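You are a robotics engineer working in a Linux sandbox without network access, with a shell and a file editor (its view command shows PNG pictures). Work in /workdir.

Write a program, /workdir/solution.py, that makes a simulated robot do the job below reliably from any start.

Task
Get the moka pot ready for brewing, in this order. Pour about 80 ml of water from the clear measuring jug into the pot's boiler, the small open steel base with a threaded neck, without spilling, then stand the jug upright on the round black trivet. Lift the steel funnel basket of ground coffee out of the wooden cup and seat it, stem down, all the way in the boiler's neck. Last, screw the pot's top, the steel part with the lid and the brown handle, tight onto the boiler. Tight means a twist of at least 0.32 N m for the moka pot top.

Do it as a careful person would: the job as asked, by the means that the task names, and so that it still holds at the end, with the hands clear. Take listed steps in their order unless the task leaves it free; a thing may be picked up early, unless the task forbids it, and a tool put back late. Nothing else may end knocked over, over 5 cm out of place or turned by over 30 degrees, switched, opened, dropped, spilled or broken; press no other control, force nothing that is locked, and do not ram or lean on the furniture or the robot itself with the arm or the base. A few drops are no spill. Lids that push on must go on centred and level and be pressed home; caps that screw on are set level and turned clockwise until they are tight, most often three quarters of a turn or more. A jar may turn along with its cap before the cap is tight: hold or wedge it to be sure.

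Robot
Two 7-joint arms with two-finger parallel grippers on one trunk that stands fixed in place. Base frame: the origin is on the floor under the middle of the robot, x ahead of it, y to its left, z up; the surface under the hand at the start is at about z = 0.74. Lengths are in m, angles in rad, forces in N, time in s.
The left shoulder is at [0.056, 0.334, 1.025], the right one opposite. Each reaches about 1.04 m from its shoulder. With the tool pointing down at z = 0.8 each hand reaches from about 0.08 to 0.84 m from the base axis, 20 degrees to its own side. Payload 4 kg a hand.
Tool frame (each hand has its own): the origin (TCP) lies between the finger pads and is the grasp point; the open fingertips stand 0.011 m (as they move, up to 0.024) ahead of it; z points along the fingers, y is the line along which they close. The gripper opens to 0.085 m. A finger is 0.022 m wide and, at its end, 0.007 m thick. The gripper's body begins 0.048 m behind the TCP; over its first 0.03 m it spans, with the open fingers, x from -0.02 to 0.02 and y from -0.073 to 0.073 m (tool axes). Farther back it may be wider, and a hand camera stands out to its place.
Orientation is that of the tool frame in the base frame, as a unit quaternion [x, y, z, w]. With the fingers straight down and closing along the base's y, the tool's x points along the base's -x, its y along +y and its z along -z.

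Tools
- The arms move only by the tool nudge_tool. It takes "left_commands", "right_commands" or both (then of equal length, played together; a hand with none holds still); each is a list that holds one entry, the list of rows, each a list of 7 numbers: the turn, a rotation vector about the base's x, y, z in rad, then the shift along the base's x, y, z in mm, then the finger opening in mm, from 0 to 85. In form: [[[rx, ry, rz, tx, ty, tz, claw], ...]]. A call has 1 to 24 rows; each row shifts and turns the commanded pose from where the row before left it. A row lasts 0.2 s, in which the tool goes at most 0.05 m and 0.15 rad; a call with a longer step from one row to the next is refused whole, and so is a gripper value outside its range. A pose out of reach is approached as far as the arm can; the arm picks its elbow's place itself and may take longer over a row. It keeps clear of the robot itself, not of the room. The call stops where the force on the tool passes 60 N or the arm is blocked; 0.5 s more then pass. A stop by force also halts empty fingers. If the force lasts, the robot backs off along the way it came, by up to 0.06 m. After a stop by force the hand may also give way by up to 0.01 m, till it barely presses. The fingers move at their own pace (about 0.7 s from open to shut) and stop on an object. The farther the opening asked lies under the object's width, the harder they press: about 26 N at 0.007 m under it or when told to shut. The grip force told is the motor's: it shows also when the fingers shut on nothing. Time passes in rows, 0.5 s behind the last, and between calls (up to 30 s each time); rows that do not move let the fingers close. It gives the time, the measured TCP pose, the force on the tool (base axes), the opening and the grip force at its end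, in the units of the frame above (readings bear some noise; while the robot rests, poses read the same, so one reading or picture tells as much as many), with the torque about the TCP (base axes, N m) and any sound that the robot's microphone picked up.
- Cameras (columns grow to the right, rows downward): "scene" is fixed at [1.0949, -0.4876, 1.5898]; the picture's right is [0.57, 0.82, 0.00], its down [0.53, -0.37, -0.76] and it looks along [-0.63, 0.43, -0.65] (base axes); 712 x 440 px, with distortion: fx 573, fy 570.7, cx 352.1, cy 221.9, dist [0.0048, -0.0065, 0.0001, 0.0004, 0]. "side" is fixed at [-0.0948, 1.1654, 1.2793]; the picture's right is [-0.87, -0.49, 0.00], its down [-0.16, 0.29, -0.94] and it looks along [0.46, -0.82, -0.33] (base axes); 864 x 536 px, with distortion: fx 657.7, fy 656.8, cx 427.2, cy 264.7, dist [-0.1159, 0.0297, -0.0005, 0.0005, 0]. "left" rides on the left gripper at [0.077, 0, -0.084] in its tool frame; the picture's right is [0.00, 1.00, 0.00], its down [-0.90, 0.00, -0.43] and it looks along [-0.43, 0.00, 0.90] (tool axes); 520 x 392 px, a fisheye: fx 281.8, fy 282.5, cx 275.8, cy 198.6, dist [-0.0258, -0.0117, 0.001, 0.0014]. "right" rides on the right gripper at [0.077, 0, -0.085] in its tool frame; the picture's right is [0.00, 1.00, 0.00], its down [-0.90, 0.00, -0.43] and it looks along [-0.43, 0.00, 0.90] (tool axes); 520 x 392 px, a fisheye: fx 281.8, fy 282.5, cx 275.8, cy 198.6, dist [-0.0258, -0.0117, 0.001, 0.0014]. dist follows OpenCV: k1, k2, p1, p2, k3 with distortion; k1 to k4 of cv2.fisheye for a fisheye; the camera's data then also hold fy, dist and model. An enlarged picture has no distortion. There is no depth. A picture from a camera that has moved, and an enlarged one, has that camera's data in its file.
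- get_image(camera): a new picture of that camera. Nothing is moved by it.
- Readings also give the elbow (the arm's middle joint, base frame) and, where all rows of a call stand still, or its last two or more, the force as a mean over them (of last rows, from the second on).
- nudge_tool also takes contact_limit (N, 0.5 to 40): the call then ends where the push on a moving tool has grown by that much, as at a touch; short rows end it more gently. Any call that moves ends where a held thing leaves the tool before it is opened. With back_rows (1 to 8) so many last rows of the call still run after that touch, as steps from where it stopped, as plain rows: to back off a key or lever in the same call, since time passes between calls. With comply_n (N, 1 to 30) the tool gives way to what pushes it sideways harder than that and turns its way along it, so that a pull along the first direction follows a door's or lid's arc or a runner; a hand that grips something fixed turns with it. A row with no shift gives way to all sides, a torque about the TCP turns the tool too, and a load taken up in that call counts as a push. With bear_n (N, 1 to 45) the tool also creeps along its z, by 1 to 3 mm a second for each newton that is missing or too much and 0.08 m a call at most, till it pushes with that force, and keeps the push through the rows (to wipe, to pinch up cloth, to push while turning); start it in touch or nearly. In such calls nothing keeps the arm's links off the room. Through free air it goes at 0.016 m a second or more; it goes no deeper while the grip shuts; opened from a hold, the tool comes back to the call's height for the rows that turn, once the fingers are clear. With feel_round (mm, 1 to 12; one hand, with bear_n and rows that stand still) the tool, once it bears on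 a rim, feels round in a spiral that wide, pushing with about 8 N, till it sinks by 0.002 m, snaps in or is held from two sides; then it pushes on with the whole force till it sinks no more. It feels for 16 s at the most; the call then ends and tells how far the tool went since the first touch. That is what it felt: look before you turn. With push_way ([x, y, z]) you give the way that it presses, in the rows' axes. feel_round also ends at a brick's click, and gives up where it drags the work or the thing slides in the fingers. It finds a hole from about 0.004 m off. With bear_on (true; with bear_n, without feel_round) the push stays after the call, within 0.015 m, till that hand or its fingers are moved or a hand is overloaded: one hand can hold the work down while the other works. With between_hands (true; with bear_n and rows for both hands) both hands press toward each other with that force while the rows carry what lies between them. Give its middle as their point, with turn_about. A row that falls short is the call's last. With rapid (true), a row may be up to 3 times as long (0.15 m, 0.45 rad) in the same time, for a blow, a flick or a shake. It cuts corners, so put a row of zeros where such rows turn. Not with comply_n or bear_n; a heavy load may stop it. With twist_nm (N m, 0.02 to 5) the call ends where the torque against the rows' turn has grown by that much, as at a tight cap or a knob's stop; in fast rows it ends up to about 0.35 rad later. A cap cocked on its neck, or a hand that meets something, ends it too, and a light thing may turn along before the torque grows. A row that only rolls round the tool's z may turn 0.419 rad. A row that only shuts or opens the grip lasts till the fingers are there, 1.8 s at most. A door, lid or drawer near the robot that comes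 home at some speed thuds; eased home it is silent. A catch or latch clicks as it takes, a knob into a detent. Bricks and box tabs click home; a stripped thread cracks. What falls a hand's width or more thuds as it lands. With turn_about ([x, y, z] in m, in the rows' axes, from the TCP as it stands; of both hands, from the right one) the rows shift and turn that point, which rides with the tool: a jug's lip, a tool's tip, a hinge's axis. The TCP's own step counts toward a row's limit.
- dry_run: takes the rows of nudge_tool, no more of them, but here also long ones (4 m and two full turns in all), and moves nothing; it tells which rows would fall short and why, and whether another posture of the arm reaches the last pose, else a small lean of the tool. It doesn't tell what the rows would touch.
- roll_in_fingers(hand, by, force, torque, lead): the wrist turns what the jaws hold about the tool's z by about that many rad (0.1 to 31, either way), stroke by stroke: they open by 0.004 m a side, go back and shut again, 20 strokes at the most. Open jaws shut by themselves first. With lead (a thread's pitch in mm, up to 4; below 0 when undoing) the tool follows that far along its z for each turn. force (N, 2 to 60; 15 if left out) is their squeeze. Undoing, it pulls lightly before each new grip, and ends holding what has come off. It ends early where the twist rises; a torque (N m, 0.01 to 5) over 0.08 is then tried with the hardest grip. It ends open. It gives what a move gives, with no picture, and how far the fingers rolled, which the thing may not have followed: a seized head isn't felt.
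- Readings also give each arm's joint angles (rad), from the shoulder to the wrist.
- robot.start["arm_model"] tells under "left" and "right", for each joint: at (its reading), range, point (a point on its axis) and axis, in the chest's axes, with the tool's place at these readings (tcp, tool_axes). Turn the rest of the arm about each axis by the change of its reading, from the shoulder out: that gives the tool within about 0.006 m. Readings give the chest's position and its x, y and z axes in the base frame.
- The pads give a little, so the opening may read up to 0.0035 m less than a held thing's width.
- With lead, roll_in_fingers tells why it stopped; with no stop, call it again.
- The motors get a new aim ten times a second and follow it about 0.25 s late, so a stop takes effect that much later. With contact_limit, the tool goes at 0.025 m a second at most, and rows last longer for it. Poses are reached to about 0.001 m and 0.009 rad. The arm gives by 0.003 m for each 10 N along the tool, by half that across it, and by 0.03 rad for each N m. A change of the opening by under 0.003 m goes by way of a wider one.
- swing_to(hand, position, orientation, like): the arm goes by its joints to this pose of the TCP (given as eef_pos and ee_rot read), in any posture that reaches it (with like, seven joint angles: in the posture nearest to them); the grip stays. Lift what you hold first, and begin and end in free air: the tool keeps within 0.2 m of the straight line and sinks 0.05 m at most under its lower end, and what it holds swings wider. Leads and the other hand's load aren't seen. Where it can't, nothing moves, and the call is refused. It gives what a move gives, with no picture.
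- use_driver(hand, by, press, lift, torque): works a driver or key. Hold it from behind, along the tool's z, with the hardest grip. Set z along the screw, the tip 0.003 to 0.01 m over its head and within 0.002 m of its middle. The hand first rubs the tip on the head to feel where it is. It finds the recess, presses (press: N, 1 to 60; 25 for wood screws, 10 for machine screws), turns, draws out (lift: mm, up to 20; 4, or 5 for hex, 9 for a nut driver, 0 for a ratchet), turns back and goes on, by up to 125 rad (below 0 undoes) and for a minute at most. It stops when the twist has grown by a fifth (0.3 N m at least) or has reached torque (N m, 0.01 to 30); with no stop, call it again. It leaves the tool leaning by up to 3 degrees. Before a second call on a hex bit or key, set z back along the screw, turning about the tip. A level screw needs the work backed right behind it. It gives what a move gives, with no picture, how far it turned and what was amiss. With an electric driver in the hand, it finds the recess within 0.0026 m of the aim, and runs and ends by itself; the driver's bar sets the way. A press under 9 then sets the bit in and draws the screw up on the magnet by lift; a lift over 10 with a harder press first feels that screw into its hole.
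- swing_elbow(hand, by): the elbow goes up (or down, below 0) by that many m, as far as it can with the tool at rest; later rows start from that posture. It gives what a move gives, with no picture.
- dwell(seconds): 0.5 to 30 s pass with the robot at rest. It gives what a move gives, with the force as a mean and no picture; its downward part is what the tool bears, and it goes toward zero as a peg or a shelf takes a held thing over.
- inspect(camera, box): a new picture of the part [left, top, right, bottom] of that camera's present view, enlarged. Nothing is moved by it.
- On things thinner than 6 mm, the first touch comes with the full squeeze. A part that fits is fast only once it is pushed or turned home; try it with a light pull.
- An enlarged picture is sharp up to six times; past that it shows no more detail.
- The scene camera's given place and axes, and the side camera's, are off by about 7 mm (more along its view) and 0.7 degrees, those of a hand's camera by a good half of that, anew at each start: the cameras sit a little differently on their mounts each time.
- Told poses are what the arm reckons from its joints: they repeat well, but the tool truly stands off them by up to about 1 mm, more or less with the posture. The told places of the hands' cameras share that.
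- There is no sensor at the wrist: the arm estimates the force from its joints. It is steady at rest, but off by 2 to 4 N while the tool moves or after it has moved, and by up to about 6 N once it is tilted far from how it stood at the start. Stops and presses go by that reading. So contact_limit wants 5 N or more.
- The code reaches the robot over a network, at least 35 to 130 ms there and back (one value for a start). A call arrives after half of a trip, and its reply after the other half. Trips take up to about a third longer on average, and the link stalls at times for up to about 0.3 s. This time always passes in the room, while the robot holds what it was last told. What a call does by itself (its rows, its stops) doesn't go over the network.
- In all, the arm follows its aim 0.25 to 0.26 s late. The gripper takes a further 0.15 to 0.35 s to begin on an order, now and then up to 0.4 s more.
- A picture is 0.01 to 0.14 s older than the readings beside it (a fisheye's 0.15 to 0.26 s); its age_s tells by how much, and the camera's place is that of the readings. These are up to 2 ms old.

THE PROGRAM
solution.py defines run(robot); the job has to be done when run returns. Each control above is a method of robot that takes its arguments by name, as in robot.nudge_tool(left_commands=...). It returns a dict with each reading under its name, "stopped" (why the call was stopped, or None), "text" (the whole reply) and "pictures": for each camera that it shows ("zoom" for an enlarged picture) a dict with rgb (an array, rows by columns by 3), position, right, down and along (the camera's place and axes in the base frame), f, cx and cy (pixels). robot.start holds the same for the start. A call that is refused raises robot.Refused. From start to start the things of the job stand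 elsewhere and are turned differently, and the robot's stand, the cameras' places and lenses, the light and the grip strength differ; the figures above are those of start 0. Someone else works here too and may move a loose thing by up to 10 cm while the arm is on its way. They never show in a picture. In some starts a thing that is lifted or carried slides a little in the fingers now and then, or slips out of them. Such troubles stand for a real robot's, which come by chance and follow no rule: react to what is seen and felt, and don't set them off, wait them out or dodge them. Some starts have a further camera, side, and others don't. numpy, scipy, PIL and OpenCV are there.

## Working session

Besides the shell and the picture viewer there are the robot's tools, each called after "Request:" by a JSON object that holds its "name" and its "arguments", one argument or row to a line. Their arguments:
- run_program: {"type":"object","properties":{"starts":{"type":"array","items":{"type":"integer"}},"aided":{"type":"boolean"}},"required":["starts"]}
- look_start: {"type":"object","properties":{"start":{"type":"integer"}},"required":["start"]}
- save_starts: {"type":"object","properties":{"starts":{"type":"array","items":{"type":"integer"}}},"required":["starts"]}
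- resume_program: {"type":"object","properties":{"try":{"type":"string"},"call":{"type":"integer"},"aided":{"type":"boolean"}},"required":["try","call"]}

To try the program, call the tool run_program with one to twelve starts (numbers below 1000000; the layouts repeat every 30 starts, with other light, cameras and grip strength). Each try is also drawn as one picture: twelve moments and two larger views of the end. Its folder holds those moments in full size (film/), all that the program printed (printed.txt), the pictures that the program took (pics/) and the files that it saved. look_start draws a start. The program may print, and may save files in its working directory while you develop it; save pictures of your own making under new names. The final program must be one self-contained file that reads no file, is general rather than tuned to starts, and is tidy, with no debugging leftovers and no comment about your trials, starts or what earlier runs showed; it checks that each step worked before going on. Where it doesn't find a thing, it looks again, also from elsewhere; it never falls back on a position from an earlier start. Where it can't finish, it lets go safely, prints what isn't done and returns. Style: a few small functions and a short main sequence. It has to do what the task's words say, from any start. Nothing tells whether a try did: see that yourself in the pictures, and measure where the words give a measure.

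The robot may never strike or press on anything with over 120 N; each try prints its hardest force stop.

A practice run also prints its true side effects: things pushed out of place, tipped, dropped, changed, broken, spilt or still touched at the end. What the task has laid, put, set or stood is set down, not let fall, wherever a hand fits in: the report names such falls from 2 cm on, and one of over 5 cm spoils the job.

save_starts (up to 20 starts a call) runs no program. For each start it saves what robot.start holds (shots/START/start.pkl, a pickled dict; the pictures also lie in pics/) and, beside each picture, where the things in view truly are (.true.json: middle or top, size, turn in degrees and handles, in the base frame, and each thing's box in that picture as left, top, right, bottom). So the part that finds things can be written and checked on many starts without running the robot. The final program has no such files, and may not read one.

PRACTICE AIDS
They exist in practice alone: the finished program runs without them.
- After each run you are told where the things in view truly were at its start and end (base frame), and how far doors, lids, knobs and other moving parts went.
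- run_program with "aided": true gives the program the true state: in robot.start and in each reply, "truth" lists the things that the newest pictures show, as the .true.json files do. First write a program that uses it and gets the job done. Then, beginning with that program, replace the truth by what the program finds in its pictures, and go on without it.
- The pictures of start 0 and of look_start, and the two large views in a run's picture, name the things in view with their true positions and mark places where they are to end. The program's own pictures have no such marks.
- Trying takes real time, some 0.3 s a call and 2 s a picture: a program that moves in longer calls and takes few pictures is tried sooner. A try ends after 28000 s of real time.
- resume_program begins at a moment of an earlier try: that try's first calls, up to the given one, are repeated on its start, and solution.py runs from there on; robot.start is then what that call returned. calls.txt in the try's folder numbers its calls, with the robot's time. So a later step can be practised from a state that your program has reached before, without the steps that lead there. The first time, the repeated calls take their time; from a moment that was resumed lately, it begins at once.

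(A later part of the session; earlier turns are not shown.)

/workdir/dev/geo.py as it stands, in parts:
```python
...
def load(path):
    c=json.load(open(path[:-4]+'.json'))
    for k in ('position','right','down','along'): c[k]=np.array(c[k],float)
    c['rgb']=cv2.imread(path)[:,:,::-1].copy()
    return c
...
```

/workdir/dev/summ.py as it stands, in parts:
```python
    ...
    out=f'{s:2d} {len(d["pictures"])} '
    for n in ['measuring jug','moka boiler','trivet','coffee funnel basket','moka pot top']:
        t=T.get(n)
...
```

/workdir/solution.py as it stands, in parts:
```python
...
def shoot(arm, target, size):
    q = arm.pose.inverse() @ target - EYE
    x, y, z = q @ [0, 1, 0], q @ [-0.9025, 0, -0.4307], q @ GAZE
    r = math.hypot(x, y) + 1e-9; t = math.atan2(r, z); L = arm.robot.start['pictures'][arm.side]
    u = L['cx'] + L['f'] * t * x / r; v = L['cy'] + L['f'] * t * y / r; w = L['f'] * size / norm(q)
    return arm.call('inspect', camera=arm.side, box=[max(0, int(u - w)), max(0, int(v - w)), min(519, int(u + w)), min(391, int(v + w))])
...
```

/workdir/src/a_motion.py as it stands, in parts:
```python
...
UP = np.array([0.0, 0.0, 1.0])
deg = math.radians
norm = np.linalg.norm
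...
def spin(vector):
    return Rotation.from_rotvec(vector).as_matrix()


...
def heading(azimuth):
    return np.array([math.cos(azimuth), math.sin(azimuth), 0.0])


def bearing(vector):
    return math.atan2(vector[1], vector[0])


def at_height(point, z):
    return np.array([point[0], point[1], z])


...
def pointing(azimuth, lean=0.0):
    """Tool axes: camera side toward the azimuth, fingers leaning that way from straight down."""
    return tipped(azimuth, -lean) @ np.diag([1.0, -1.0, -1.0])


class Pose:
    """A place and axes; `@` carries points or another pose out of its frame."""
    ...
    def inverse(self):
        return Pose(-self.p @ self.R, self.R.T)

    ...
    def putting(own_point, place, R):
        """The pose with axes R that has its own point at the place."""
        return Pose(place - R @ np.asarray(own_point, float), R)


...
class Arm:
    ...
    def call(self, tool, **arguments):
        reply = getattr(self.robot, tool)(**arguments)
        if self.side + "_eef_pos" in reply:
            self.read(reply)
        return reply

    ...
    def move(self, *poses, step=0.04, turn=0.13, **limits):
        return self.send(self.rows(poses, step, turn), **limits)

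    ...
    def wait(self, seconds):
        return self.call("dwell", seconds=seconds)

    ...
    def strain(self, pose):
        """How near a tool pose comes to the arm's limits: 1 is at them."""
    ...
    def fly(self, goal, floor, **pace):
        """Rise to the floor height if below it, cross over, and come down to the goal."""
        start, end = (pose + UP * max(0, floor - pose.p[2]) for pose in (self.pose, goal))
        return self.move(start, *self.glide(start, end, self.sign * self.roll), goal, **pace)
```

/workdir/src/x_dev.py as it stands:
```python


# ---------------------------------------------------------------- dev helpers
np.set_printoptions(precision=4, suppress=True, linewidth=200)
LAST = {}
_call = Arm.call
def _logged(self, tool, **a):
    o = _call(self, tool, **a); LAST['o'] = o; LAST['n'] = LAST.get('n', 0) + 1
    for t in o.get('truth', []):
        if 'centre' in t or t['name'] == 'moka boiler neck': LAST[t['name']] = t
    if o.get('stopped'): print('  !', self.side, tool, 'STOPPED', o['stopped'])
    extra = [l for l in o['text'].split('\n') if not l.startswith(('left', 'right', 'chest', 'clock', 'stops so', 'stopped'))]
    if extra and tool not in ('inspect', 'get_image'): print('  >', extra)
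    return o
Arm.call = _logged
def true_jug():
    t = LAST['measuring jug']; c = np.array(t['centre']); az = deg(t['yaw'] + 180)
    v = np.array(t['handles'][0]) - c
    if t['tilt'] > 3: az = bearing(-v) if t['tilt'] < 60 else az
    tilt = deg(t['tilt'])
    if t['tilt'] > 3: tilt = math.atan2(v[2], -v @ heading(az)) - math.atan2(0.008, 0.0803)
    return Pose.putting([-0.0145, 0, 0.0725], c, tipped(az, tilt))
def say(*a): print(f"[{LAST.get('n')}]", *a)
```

View /workdir/dev/m1.png

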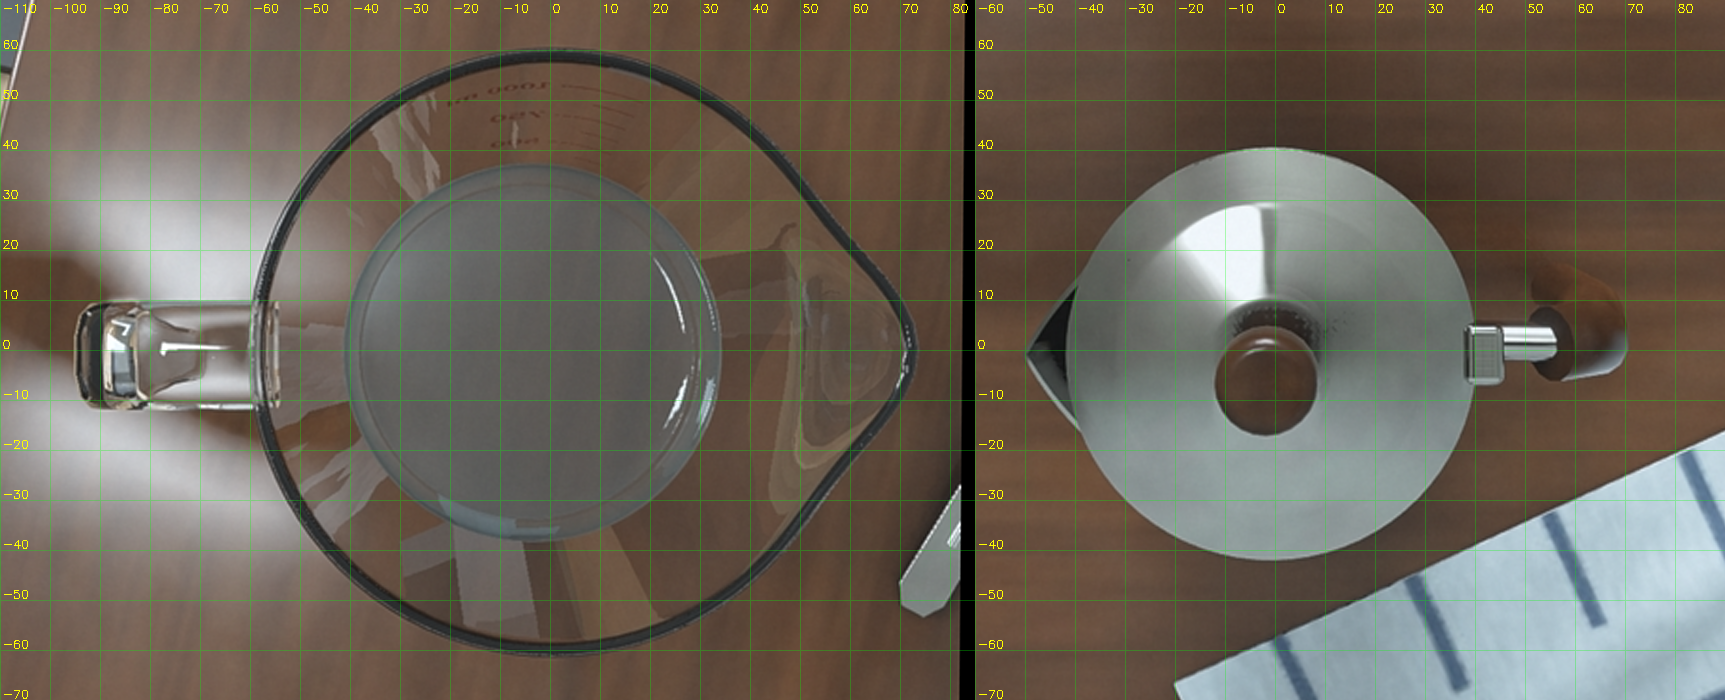

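View /workdir/dev/m2.png

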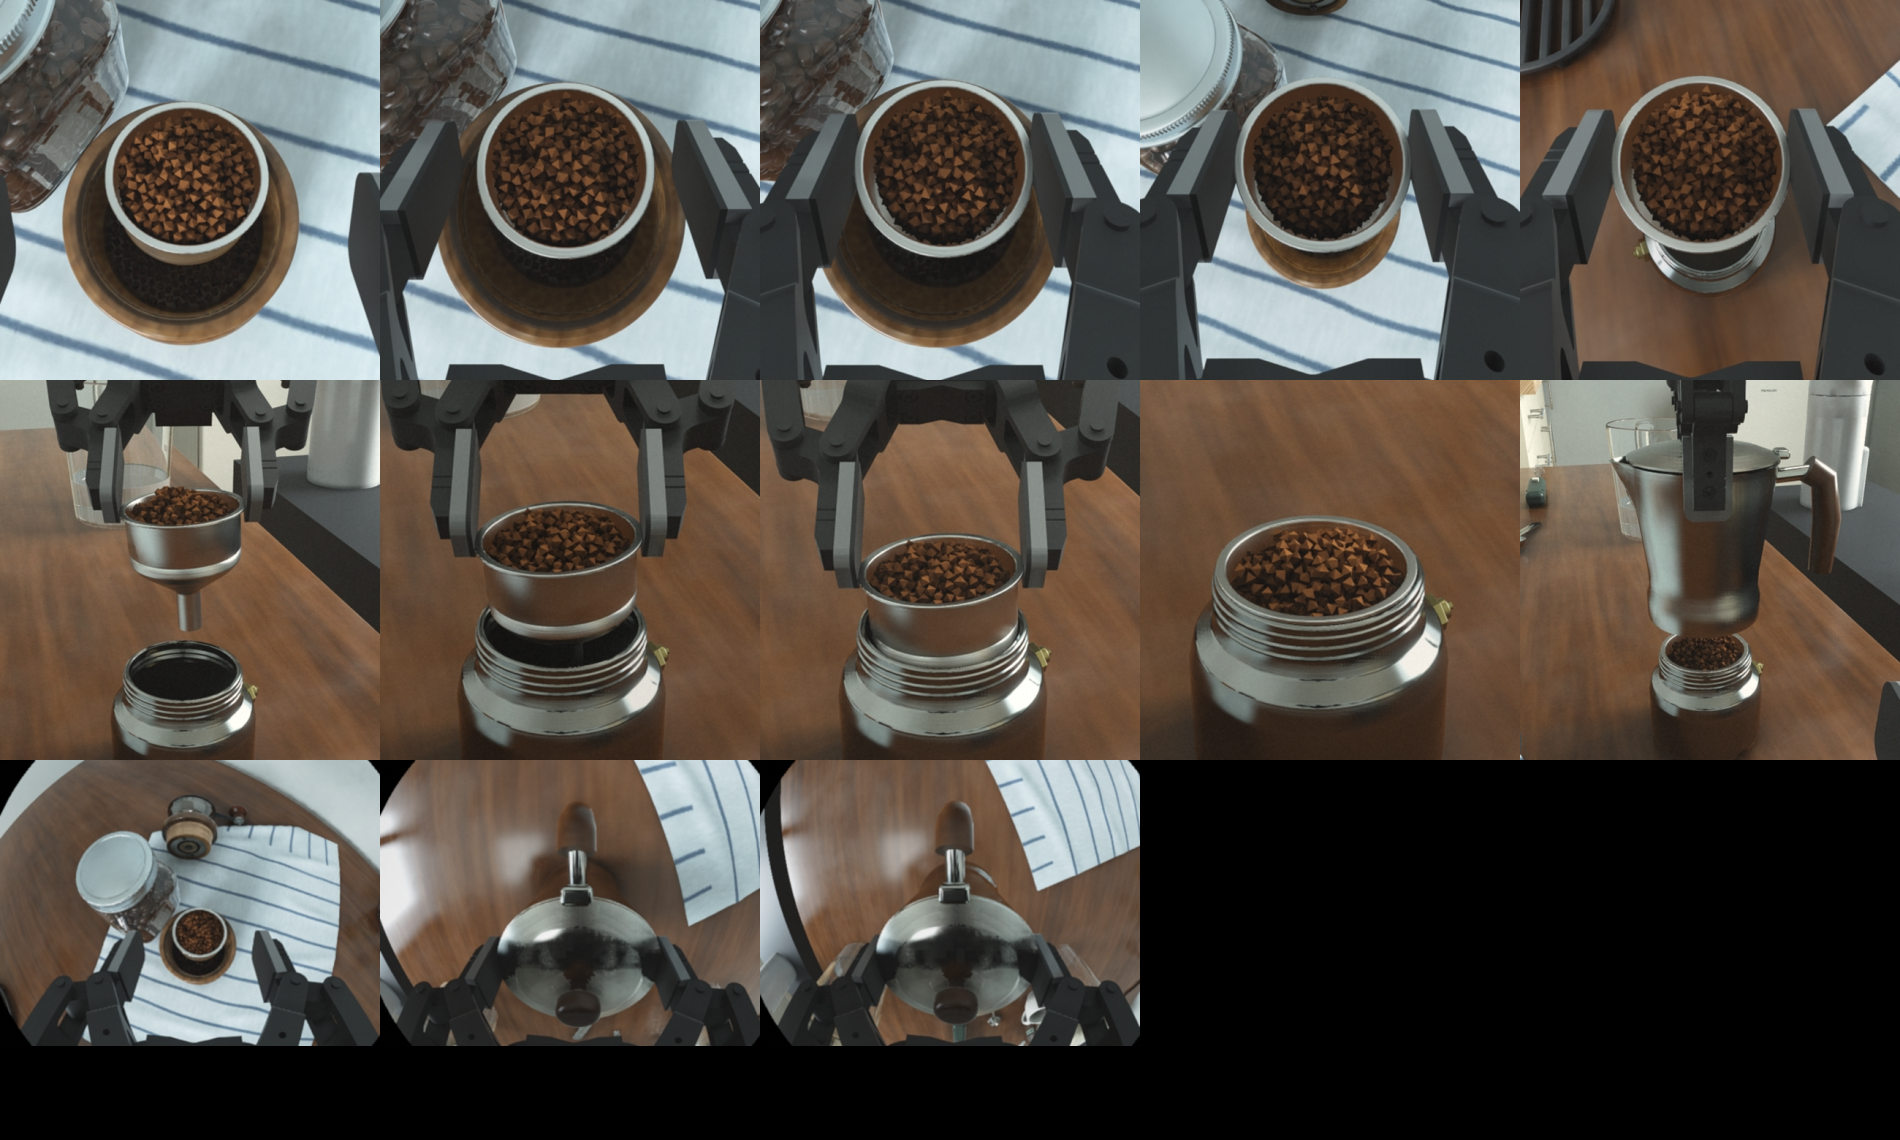

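```bash
cd /workdir; cat > src/e2.py <<'E'
import pickle
EYE = np.array([0.077, 0, -0.0845]); GAZE = np.array([-0.4307, 0, 0.9025])
DATA = []
def viewpoint(target, dist, az, off):
    R = pointing(az, off + 0.445)
    return Pose.putting(EYE + GAZE * dist, target, R)
def keep(arm, o, tag):
    pic = list(o['pictures'].values())[0]
    DATA.append(dict(tag=tag, side=arm.side, tool=(arm.pose.p, arm.pose.R), picture=pic, truth={k: v for k, v in LAST.items() if k not in ('o', 'n')}))
def shoot(arm, target, size, tag):
    q = arm.pose.inverse() @ target - EYE
    x, y, z = q @ [0, 1, 0], q @ [-0.9025, 0, -0.4307], q @ GAZE
    r = math.hypot(x, y) + 1e-9; t = math.atan2(r, z); L = arm.robot.start['pictures'][arm.side]
    u = L['cx'] + L['f'] * t * x / r; v = L['cy'] + L['f'] * t * y / r; w = L['f'] * size / norm(q)
    keep(arm, arm.call('inspect', camera=arm.side, box=[max(0, int(u - w)), max(0, int(v - w)), min(519, int(u + w)), min(391, int(v + w))]), tag)
def run(robot):
    L, R = Arm(robot, 'left'), Arm(robot, 'right')
    R.wait(0.5)
    for arm, y in ((L, 0.28), (R, -0.26)):
        arm.fly(Pose.putting(EYE, [0.37, y, 1.32], pointing(0, deg(38))), 1.05)
    for arm in (L, R): keep(arm, arm.call('get_image', camera=arm.side), 'survey')
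    neck = at_height(LAST['moka boiler neck']['top'], 0.803)
    if 'trivet' in LAST: shoot(L, np.array(LAST['trivet']['centre']), 0.11, 'trivet')
    shoot(L, np.array(LAST['coffee funnel basket']['centre']) + UP * 0.027, 0.06, 'funnel')
    shoot(R, np.array(LAST['moka pot lid']['centre']), 0.09, 'top')
    shoot(R, true_jug() @ [0, 0, 0.13], 0.12, 'jug')
    shoot(L if neck[1] > 0 else R, neck, 0.05, 'boiler')
    L.fly(Pose([0.3, 0.62, 1.2], pointing(deg(-20), deg(20))), 1.05)
    j = true_jug()
    R.fly(viewpoint(j @ [0, 0, 0.145], 0.3, 0.0, 0), 1.05); shoot(R, j @ [0, 0, 0.145], 0.115, 'jug')
    base = bearing(neck - R.shoulder)
    for twist, lean, dist, aside in ((-100, 10, 0.27, 20), (0, 25, 0.27, -20), (100, 10, 0.27, 20), (100, 25, 0.42, -20), (-60, 20, 0.42, 0), (0, 50, 0.27, 0)):
        Rt = pointing(base + deg(twist), deg(lean))
        g = Pose.putting(EYE + spin([deg(aside), 0, 0]) @ spin([0, deg(8), 0]) @ GAZE * dist, neck, Rt)
        R.fly(g, 0.98); say('cal', R.strain(g), g.p, norm(R.pose.p - g.p)); shoot(R, neck, 0.045, 'cal')
    t = np.array(LAST['moka pot lid']['centre'])
    R.fly(Pose(t + UP * 0.14, pointing(deg(90), 0)), 1.0); shoot(R, t, 0.09, 'top')
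    f = np.array(LAST['coffee funnel basket']['centre']) + [0.005, 0.003, 0.027]
    R.fly(Pose(f + UP * 0.1 - heading(deg(38)) * 0.08, pointing(deg(38), deg(45))), 1.0); shoot(R, f, 0.055, 'funnel')
    R.move(Pose(f + UP * 0.06 - heading(deg(38)) * 0.16, pointing(deg(38), deg(62)))); shoot(R, f, 0.055, 'funnel')
    pickle.dump(DATA, open('data.pkl', 'wb'))
E
cat src/a_motion.py src/x_dev.py src/e2.py > solution.py
```

```text
(no output)
```

Request:
{"name": "run_program", "arguments": {
  "starts": [1,2,4,5,7],
  "aided": true
}}

```text
start 1: the program ran to its end; ended at 73 s after 37 calls; force stops 0; side effects: none; picture: runs/015_start1/film.png
truly, at the start (base frame, m): measuring jug middle [0.395, -0.369, 0.812], turned -100.0 degrees; moka boiler middle [0.35, -0.203, 0.771], turned 118.0 degrees; trivet top [0.346, 0.363, 0.754], turned -147.0 degrees; coffee funnel basket middle [0.792, 0.054, 0.8], turned -33.0 degrees; moka boiler neck top [0.352, -0.206, 0.746], turned -116.0 degrees; moka pot lid middle [0.58, -0.2, 0.836], turned to -0.0 degrees (shut 0.0, open 112.0); moka pot top middle [0.58, -0.181, 0.787], turned -90.0 degrees; jar lid middle [0.781, 0.158, 0.863], turned 8.0 degrees
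truly, at the end (base frame, m): measuring jug middle [0.395, -0.369, 0.812], turned -100.0 degrees; moka boiler middle [0.35, -0.203, 0.771], turned 118.0 degrees; trivet top [0.346, 0.363, 0.754], turned -147.0 degrees; coffee funnel basket middle [0.792, 0.054, 0.8], turned -33.0 degrees; moka boiler neck top [0.352, -0.206, 0.746], turned -116.0 degrees; moka pot lid middle [0.58, -0.2, 0.836], turned to -0.0 degrees (shut 0.0, open 112.0); wooden grounds cup middle [0.787, 0.051, 0.778], turned -70.0 degrees; moka pot top middle [0.58, -0.181, 0.787], turned -90.0 degrees; striped tea towel middle [0.834, 0.029, 0.741], its own corners [[0.543, 0.096, 0.741], [0.69, -0.231, 0.741], [1.134, -0.029, 0.741], [0.85, 0.152, 0.741]], 92% lying open; jar lid middle [0.781, 0.158, 0.863], turned 8.0 degrees; coffee bean jar middle [0.781, 0.158, 0.805], turned 8.0 degrees; coffee mill head middle [0.914, 0.183, 0.784], turned 130.0 degrees; tall tumbler middle [0.76, -0.36, 0.798], turned -90.0 degrees; steel measuring spoon middle [0.587, -0.383, 0.743], turned 75.0 degrees; mill crank middle [1.005, 0.166, 0.76], turned to -0.0 degrees (shut 0.0, open 360.0); lid middle [1.08, -0.21, 0.873], turned -102.0 degrees
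truly, parts that move: moka pot lid turns from 0 (shut) to 112 (open) degrees: -0 at the start, -0 to -0 on the way, -0 at the end; mill crank turns from 0 (shut) to 360 (open) degrees: -0 at the start, -0 to -0 on the way, -0 at the end
[15] cal 0.5935791993295029 [ 0.261  -0.2033  0.9588] 0.0005134417398791346
[17] cal 1.0270028718691067 [ 0.2599 -0.1494  0.9475] 0.0011273072907155564
[19] cal 0.5475972066811269 [ 0.4385 -0.1774  0.9588] 0.001024443009684022
[21] cal 0.8294805632248554 [ 0.2799 -0.3465  1.0884] 0.0009136086059821321
[24] cal 0.7223316969985439 [ 0.3027 -0.1689  1.1169] 0.0013971873217240793
[28] cal 1.676235647891258 [ 0.2325 -0.2567  0.9174] 0.12392126925750817

start 2: the program ran to its end; ended at 61 s after 34 calls; force stops 0; side effects: none; picture: runs/015_start2/film.png
truly, at the start (base frame, m): measuring jug middle [0.444, -0.148, 0.812], turned -172.0 degrees; moka boiler middle [0.535, 0.122, 0.771], turned -100.0 degrees; trivet top [0.393, 0.114, 0.754], turned -93.0 degrees; coffee funnel basket middle [0.842, 0.104, 0.8], turned -33.0 degrees; moka boiler neck top [0.536, 0.125, 0.746], turned 26.0 degrees; trivet middle [0.393, 0.114, 0.747], turned -93.0 degrees; moka pot lid middle [0.63, -0.15, 0.836], turned to -0.0 degrees (shut 0.0, open 112.0); moka pot top middle [0.63, -0.131, 0.787], turned -90.0 degrees; jar lid middle [0.831, 0.208, 0.863], turned 8.0 degrees; coffee bean jar middle [0.831, 0.208, 0.805], turned 8.0 degrees; steel measuring spoon middle [0.637, -0.332, 0.743], turned 75.0 degrees
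truly, at the end (base frame, m): measuring jug middle [0.444, -0.148, 0.812], turned -172.0 degrees; moka boiler middle [0.535, 0.122, 0.771], turned -100.0 degrees; trivet top [0.393, 0.114, 0.754], turned -93.0 degrees; coffee funnel basket middle [0.842, 0.104, 0.8], turned -33.0 degrees; moka boiler neck top [0.536, 0.125, 0.746], turned 26.0 degrees; moka pot lid middle [0.63, -0.15, 0.836], turned to -0.0 degrees (shut 0.0, open 112.0); wooden grounds cup middle [0.837, 0.101, 0.778], turned -70.0 degrees; moka pot top middle [0.63, -0.131, 0.787], turned -90.0 degrees; jar lid middle [0.831, 0.208, 0.863], turned 8.0 degrees; striped tea towel middle [0.884, 0.079, 0.741], its own corners [[0.593, 0.147, 0.741], [0.74, -0.181, 0.741], [1.184, 0.022, 0.741], [0.9, 0.202, 0.741]], 92% lying open; coffee bean jar middle [0.831, 0.208, 0.805], turned 8.0 degrees; coffee mill head middle [0.964, 0.233, 0.784], turned 130.0 degrees; tall tumbler middle [0.81, -0.31, 0.798], turned -90.0 degrees; steel measuring spoon middle [0.637, -0.332, 0.743], turned 75.0 degrees; trivet middle [0.393, 0.114, 0.747], turned -93.0 degrees; mill crank middle [1.055, 0.216, 0.76], turned to -0.0 degrees (shut 0.0, open 360.0)
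truly, parts that move: moka pot lid turns from 0 (shut) to 112 (open) degrees: -0 at the start, -0 to -0 on the way, -0 at the end; mill crank turns from 0 (shut) to 360 (open) degrees: -0 at the start, -0 to -0 on the way, -0 at the end
[16] cal 0.6891151754077198 [0.4499 0.0954 0.9588] 0.0010586887075913385
[18] cal 0.2921291247051112 [0.4298 0.1453 0.9475] 0.0012291160975736325
[20] cal 1.3376936046799508 [0.6068 0.1823 0.9588] 0.04810613546334021
[22] cal 0.9449953333761995 [ 0.5183 -0.0319  1.0884] 0.0008841892557293266
[25] cal 0.938131608877548 [0.4768 0.1423 1.1169] 0.0019227232276077984
[27] cal 0.802952400692348 [0.4422 0.0353 0.9174] 0.0011846792714857745

start 4: the program ran to its end; ended at 61 s after 34 calls; force stops 0; side effects: none; picture: runs/015_start4/film.png
truly, at the start (base frame, m): measuring jug middle [0.378, -0.146, 0.812], turned 171.0 degrees; moka boiler middle [0.32, 0.078, 0.771], turned 41.0 degrees; trivet top [0.317, 0.404, 0.754], turned 149.0 degrees; coffee funnel basket middle [0.742, 0.104, 0.8], turned -33.0 degrees; moka boiler neck top [0.318, 0.076, 0.746], turned 168.0 degrees; moka pot lid middle [0.53, -0.15, 0.836], turned to -0.0 degrees (shut 0.0, open 112.0); moka pot top middle [0.53, -0.131, 0.787], turned -90.0 degrees; jar lid middle [0.731, 0.208, 0.863], turned 8.0 degrees; trivet middle [0.317, 0.404, 0.747], turned 149.0 degrees; steel measuring spoon middle [0.537, -0.332, 0.743], turned 75.0 degrees; coffee bean jar middle [0.731, 0.208, 0.805], turned 8.0 degrees; tall tumbler middle [0.71, -0.31, 0.798], turned -90.0 degrees; wooden grounds cup middle [0.737, 0.101, 0.778], turned -70.0 degrees
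truly, at the end (base frame, m): measuring jug middle [0.378, -0.146, 0.812], turned 171.0 degrees; moka boiler middle [0.32, 0.078, 0.771], turned 41.0 degrees; trivet top [0.317, 0.404, 0.754], turned 149.0 degrees; coffee funnel basket middle [0.742, 0.104, 0.8], turned -33.0 degrees; moka boiler neck top [0.318, 0.076, 0.746], turned 168.0 degrees; moka pot lid middle [0.53, -0.15, 0.836], turned to -0.0 degrees (shut 0.0, open 112.0); wooden grounds cup middle [0.737, 0.101, 0.778], turned -70.0 degrees; moka pot top middle [0.53, -0.131, 0.787], turned -90.0 degrees; jar lid middle [0.731, 0.208, 0.863], turned 8.0 degrees; striped tea towel middle [0.784, 0.079, 0.741], its own corners [[0.493, 0.147, 0.741], [0.64, -0.181, 0.741], [1.084, 0.022, 0.741], [0.8, 0.202, 0.741]], 92% lying open; coffee bean jar middle [0.731, 0.208, 0.805], turned 8.0 degrees; coffee mill head middle [0.864, 0.233, 0.784], turned 130.0 degrees; tall tumbler middle [0.71, -0.31, 0.798], turned -90.0 degrees; steel measuring spoon middle [0.537, -0.332, 0.743], turned 75.0 degrees; mill crank middle [0.955, 0.216, 0.76], turned to -0.0 degrees (shut 0.0, open 360.0); lid middle [1.03, -0.16, 0.873], turned -102.0 degrees
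truly, parts that move: moka pot lid turns from 0 (shut) to 112 (open) degrees: -0 at the start, -0 to -0 on the way, -0 at the end; mill crank turns from 0 (shut) to 360 (open) degrees: -0 at the start, -0 to -0 on the way, -0 at the end
[16] cal 0.5512827954778298 [0.2415 0.0266 0.9588] 0.0006120884033309
[18] cal 0.5525357401202406 [0.21   0.0703 0.9475] 0.0008001881322779859
[20] cal 0.6757314202662106 [0.373  0.1486 0.9588] 0.002380480780461797
[22] cal 0.8281811455923308 [ 0.3384 -0.0806  1.0884] 0.00024388371994066987
[25] cal 0.706909109537836 [0.2564 0.0786 1.1169] 0.0009464016065537165
[27] cal 1.4950529197588616 [ 0.2484 -0.0335  0.9174] 0.08079753204082706

start 5: the program ran to its end; ended at 63 s after 33 calls; force stops 0; side effects: none; picture: runs/015_start5/film.png
truly, at the start (base frame, m): measuring jug middle [0.32, -0.549, 0.812], turned 177.0 degrees; moka boiler middle [0.428, 0.003, 0.771], turned -12.0 degrees; trivet top [0.362, 0.47, 0.754], turned -165.0 degrees; coffee funnel basket middle [0.742, 0.054, 0.8], turned -33.0 degrees; moka boiler neck top [0.425, 0.004, 0.746], turned 114.0 degrees; moka pot lid middle [0.53, -0.2, 0.836], turned to -0.0 degrees (shut 0.0, open 112.0); moka pot top middle [0.53, -0.181, 0.787], turned -90.0 degrees; steel measuring spoon middle [0.537, -0.382, 0.743], turned 75.0 degrees; tall tumbler middle [0.71, -0.36, 0.798], turned -90.0 degrees; espresso cup middle [0.68, -0.47, 0.768], turned -120.0 degrees; jar lid middle [0.731, 0.158, 0.863], turned 8.0 degrees; teaspoon middle [0.595, -0.49, 0.747], turned -80.0 degrees
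truly, at the end (base frame, m): measuring jug middle [0.32, -0.549, 0.812], turned 177.0 degrees; moka boiler middle [0.428, 0.003, 0.771], turned -12.0 degrees; trivet top [0.362, 0.47, 0.754], turned -165.0 degrees; coffee funnel basket middle [0.742, 0.054, 0.8], turned -33.0 degrees; moka boiler neck top [0.425, 0.004, 0.746], turned 114.0 degrees; moka pot lid middle [0.53, -0.2, 0.836], turned to -0.0 degrees (shut 0.0, open 112.0); wooden grounds cup middle [0.737, 0.051, 0.778], turned -70.0 degrees; moka pot top middle [0.53, -0.181, 0.787], turned -90.0 degrees; jar lid middle [0.731, 0.158, 0.863], turned 8.0 degrees; striped tea towel middle [0.784, 0.029, 0.741], its own corners [[0.493, 0.096, 0.741], [0.64, -0.231, 0.741], [1.084, -0.029, 0.741], [0.8, 0.152, 0.741]], 92% lying open; coffee bean jar middle [0.731, 0.158, 0.805], turned 8.0 degrees; coffee mill head middle [0.864, 0.183, 0.784], turned 130.0 degrees; tall tumbler middle [0.71, -0.36, 0.798], turned -90.0 degrees; steel measuring spoon middle [0.537, -0.382, 0.743], turned 75.0 degrees; mill crank middle [0.955, 0.166, 0.76], turned to -0.0 degrees (shut 0.0, open 360.0); lid middle [1.03, -0.21, 0.873], turned -102.0 degrees
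truly, parts that move: moka pot lid turns from 0 (shut) to 112 (open) degrees: -0 at the start, -0 to -0 on the way, -0 at the end; frother switch slides from 0 (shut) to 8 (open) mm: 0 at the start, 0 to 0 on the way, 0 at the end; frother whisk turns from 0 (shut) to 360 (open) degrees: -0 at the start, -0 to -0 on the way, -0 at the end; mill crank turns from 0 (shut) to 360 (open) degrees: -0 at the start, -0 to -0 on the way, -0 at the end
[15] cal 0.5582063138530372 [ 0.3383 -0.0237  0.9588] 0.0011201058514904209
[17] cal 0.5049238636731563 [0.3193 0.0266 0.9475] 0.000497881027769625
[19] cal 0.6919023134252392 [0.497  0.0597 0.9588] 0.0006519127044009557
[21] cal 0.8317757860845555 [ 0.4039 -0.1525  1.0884] 0.0011082919535082573
[24] cal 0.7104614679278758 [0.3662 0.0226 1.1169] 0.0023134573732886236
[26] cal 1.44760755691977 [ 0.3292 -0.0836  0.9174] 0.07722192347468569

start 7: the program ran to its end; ended at 62 s after 33 calls; force stops 0; side effects: none; picture: runs/015_start7/film.png
truly, at the start (base frame, m): measuring jug middle [0.375, -0.312, 0.812], turned -68.0 degrees; moka boiler middle [0.316, -0.03, 0.771], turned 18.0 degrees; trivet top [0.506, 0.445, 0.754], turned 86.0 degrees; coffee funnel basket middle [0.792, 0.054, 0.8], turned -33.0 degrees; moka boiler neck top [0.313, -0.031, 0.746], turned 145.0 degrees; moka pot lid middle [0.58, -0.2, 0.836], turned to -0.0 degrees (shut 0.0, open 112.0); moka pot top middle [0.58, -0.181, 0.787], turned -90.0 degrees; steel measuring spoon middle [0.587, -0.383, 0.743], turned 75.0 degrees; tall tumbler middle [0.76, -0.36, 0.798], turned -90.0 degrees; jar lid middle [0.781, 0.158, 0.863], turned 8.0 degrees; espresso cup middle [0.73, -0.47, 0.768], turned -120.0 degrees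; teaspoon middle [0.645, -0.49, 0.747], turned -80.0 degrees
truly, at the end (base frame, m): measuring jug middle [0.375, -0.312, 0.812], turned -68.0 degrees; moka boiler middle [0.316, -0.03, 0.771], turned 18.0 degrees; trivet top [0.506, 0.445, 0.754], turned 86.0 degrees; coffee funnel basket middle [0.792, 0.054, 0.8], turned -33.0 degrees; moka boiler neck top [0.313, -0.031, 0.746], turned 145.0 degrees; wooden grounds cup middle [0.787, 0.051, 0.778], turned -70.0 degrees; moka pot lid middle [0.58, -0.2, 0.836], turned to -0.0 degrees (shut 0.0, open 112.0); moka pot top middle [0.58, -0.181, 0.787], turned -90.0 degrees; jar lid middle [0.781, 0.158, 0.863], turned 8.0 degrees; striped tea towel middle [0.834, 0.029, 0.741], its own corners [[0.543, 0.096, 0.741], [0.69, -0.231, 0.741], [1.134, -0.029, 0.741], [0.85, 0.152, 0.741]], 92% lying open; coffee bean jar middle [0.781, 0.158, 0.805], turned 8.0 degrees; coffee mill head middle [0.914, 0.183, 0.784], turned 130.0 degrees; tall tumbler middle [0.76, -0.36, 0.798], turned -90.0 degrees; steel measuring spoon middle [0.587, -0.383, 0.743], turned 75.0 degrees; mill crank middle [1.005, 0.166, 0.76], turned to -0.0 degrees (shut 0.0, open 360.0); lid middle [1.08, -0.21, 0.873], turned -102.0 degrees
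truly, parts that move: moka pot lid turns from 0 (shut) to 112 (open) degrees: -0 at the start, -0 to -0 on the way, -0 at the end; mill crank turns from 0 (shut) to 360 (open) degrees: -0 at the start, -0 to -0 on the way, -0 at the end
[15] cal 0.5197538111242522 [ 0.2305 -0.0695  0.9588] 0.0004465224809390154
[17] cal 0.8381697862058191 [ 0.2053 -0.022   0.9475] 0.0009507528089131482
[19] cal 0.5940854418071774 [0.3774 0.0334 0.9588] 0.0014847521156348192
[21] cal 0.8194937726449235 [ 0.3119 -0.1889  1.0884] 0.0013019738503657935
[24] cal 0.7019486809284922 [ 0.2523 -0.02    1.1169] 0.0012864764000765883
[26] cal 1.7178091816945222 [ 0.2292 -0.1301  0.9174] 0.09837485014911398
```

```bash
cd /workdir; ls runs/015_start1; python - <<'E'
import pickle,cv2,numpy as np
rows=[];sv=[]
for s in (1,2,4,5,7):
    D=pickle.load(open(f'runs/015_start{s}/data.pkl','rb'))
    if s==1: print([(d['tag'],d['picture']['rgb'].shape) for d in D]); print({k:v for k,v in D[0]['picture'].items() if k!='rgb'}); print({k:v for k,v in D[3]['picture'].items() if k!='rgb'})
    z=[d for d in D if d['tag']!='survey']; z=[z[i] for i in (0,1,2,3,4,5,6,9,-3,-2,-1)]
    rows.append(np.hstack([cv2.resize(d['picture']['rgb'],(176,176),interpolation=cv2.INTER_AREA) for d in z]))
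    sv.append(np.vstack([cv2.resize(d['picture']['rgb'],(387,292),interpolation=cv2.INTER_AREA) for d in D[:2]]))
a=np.vstack(rows); b=np.hstack(sv)
cv2.imwrite('dev/m1.png',np.vstack([a[:,:1935],b])[:,:,::-1])
E
```

```text
calls.txt
data.pkl
film
film.png
pics
printed.txt
solution.py
[('survey', (392, 520, 3)), ('survey', (392, 520, 3)), ('funnel', (520, 520, 3)), ('top', (520, 520, 3)), ('jug', (520, 520, 3)), ('boiler', (520, 520, 3)), ('jug', (520, 520, 3)), ('cal', (520, 520, 3)), ('cal', (520, 520, 3)), ('cal', (520, 520, 3)), ('cal', (520, 520, 3)), ('cal', (520, 520, 3)), ('cal', (520, 520, 3)), ('top', (520, 520, 3)), ('funnel', (520, 520, 3)), ('funnel', (520, 520, 3))]
{'position': array([0.3682, 0.2801, 1.3178]), 'right': array([-0.0021, -1.    ,  0.    ]), 'down': array([-0.9764,  0.002 , -0.2158]), 'along': array([ 2.158e-01, -5.000e-04, -9.764e-01]), 'f': 281.8, 'cx': 275.8, 'cy': 198.6, 'fy': 282.5, 'dist': array([-0.0258, -0.0117,  0.001 ,  0.0014]), 'model': 'fisheye', 'age_s': 0.235}
{'position': array([ 0.3693, -0.2599,  1.3192]), 'right': array([ 0.001 , -1.    ,  0.0012]), 'down': array([-0.9761, -0.0011, -0.2173]), 'along': array([ 2.173e-01, -9.000e-04, -9.761e-01]), 'f': 1401.5, 'cx': 438.0, 'cy': 552.3, 'age_s': 0.169}
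```

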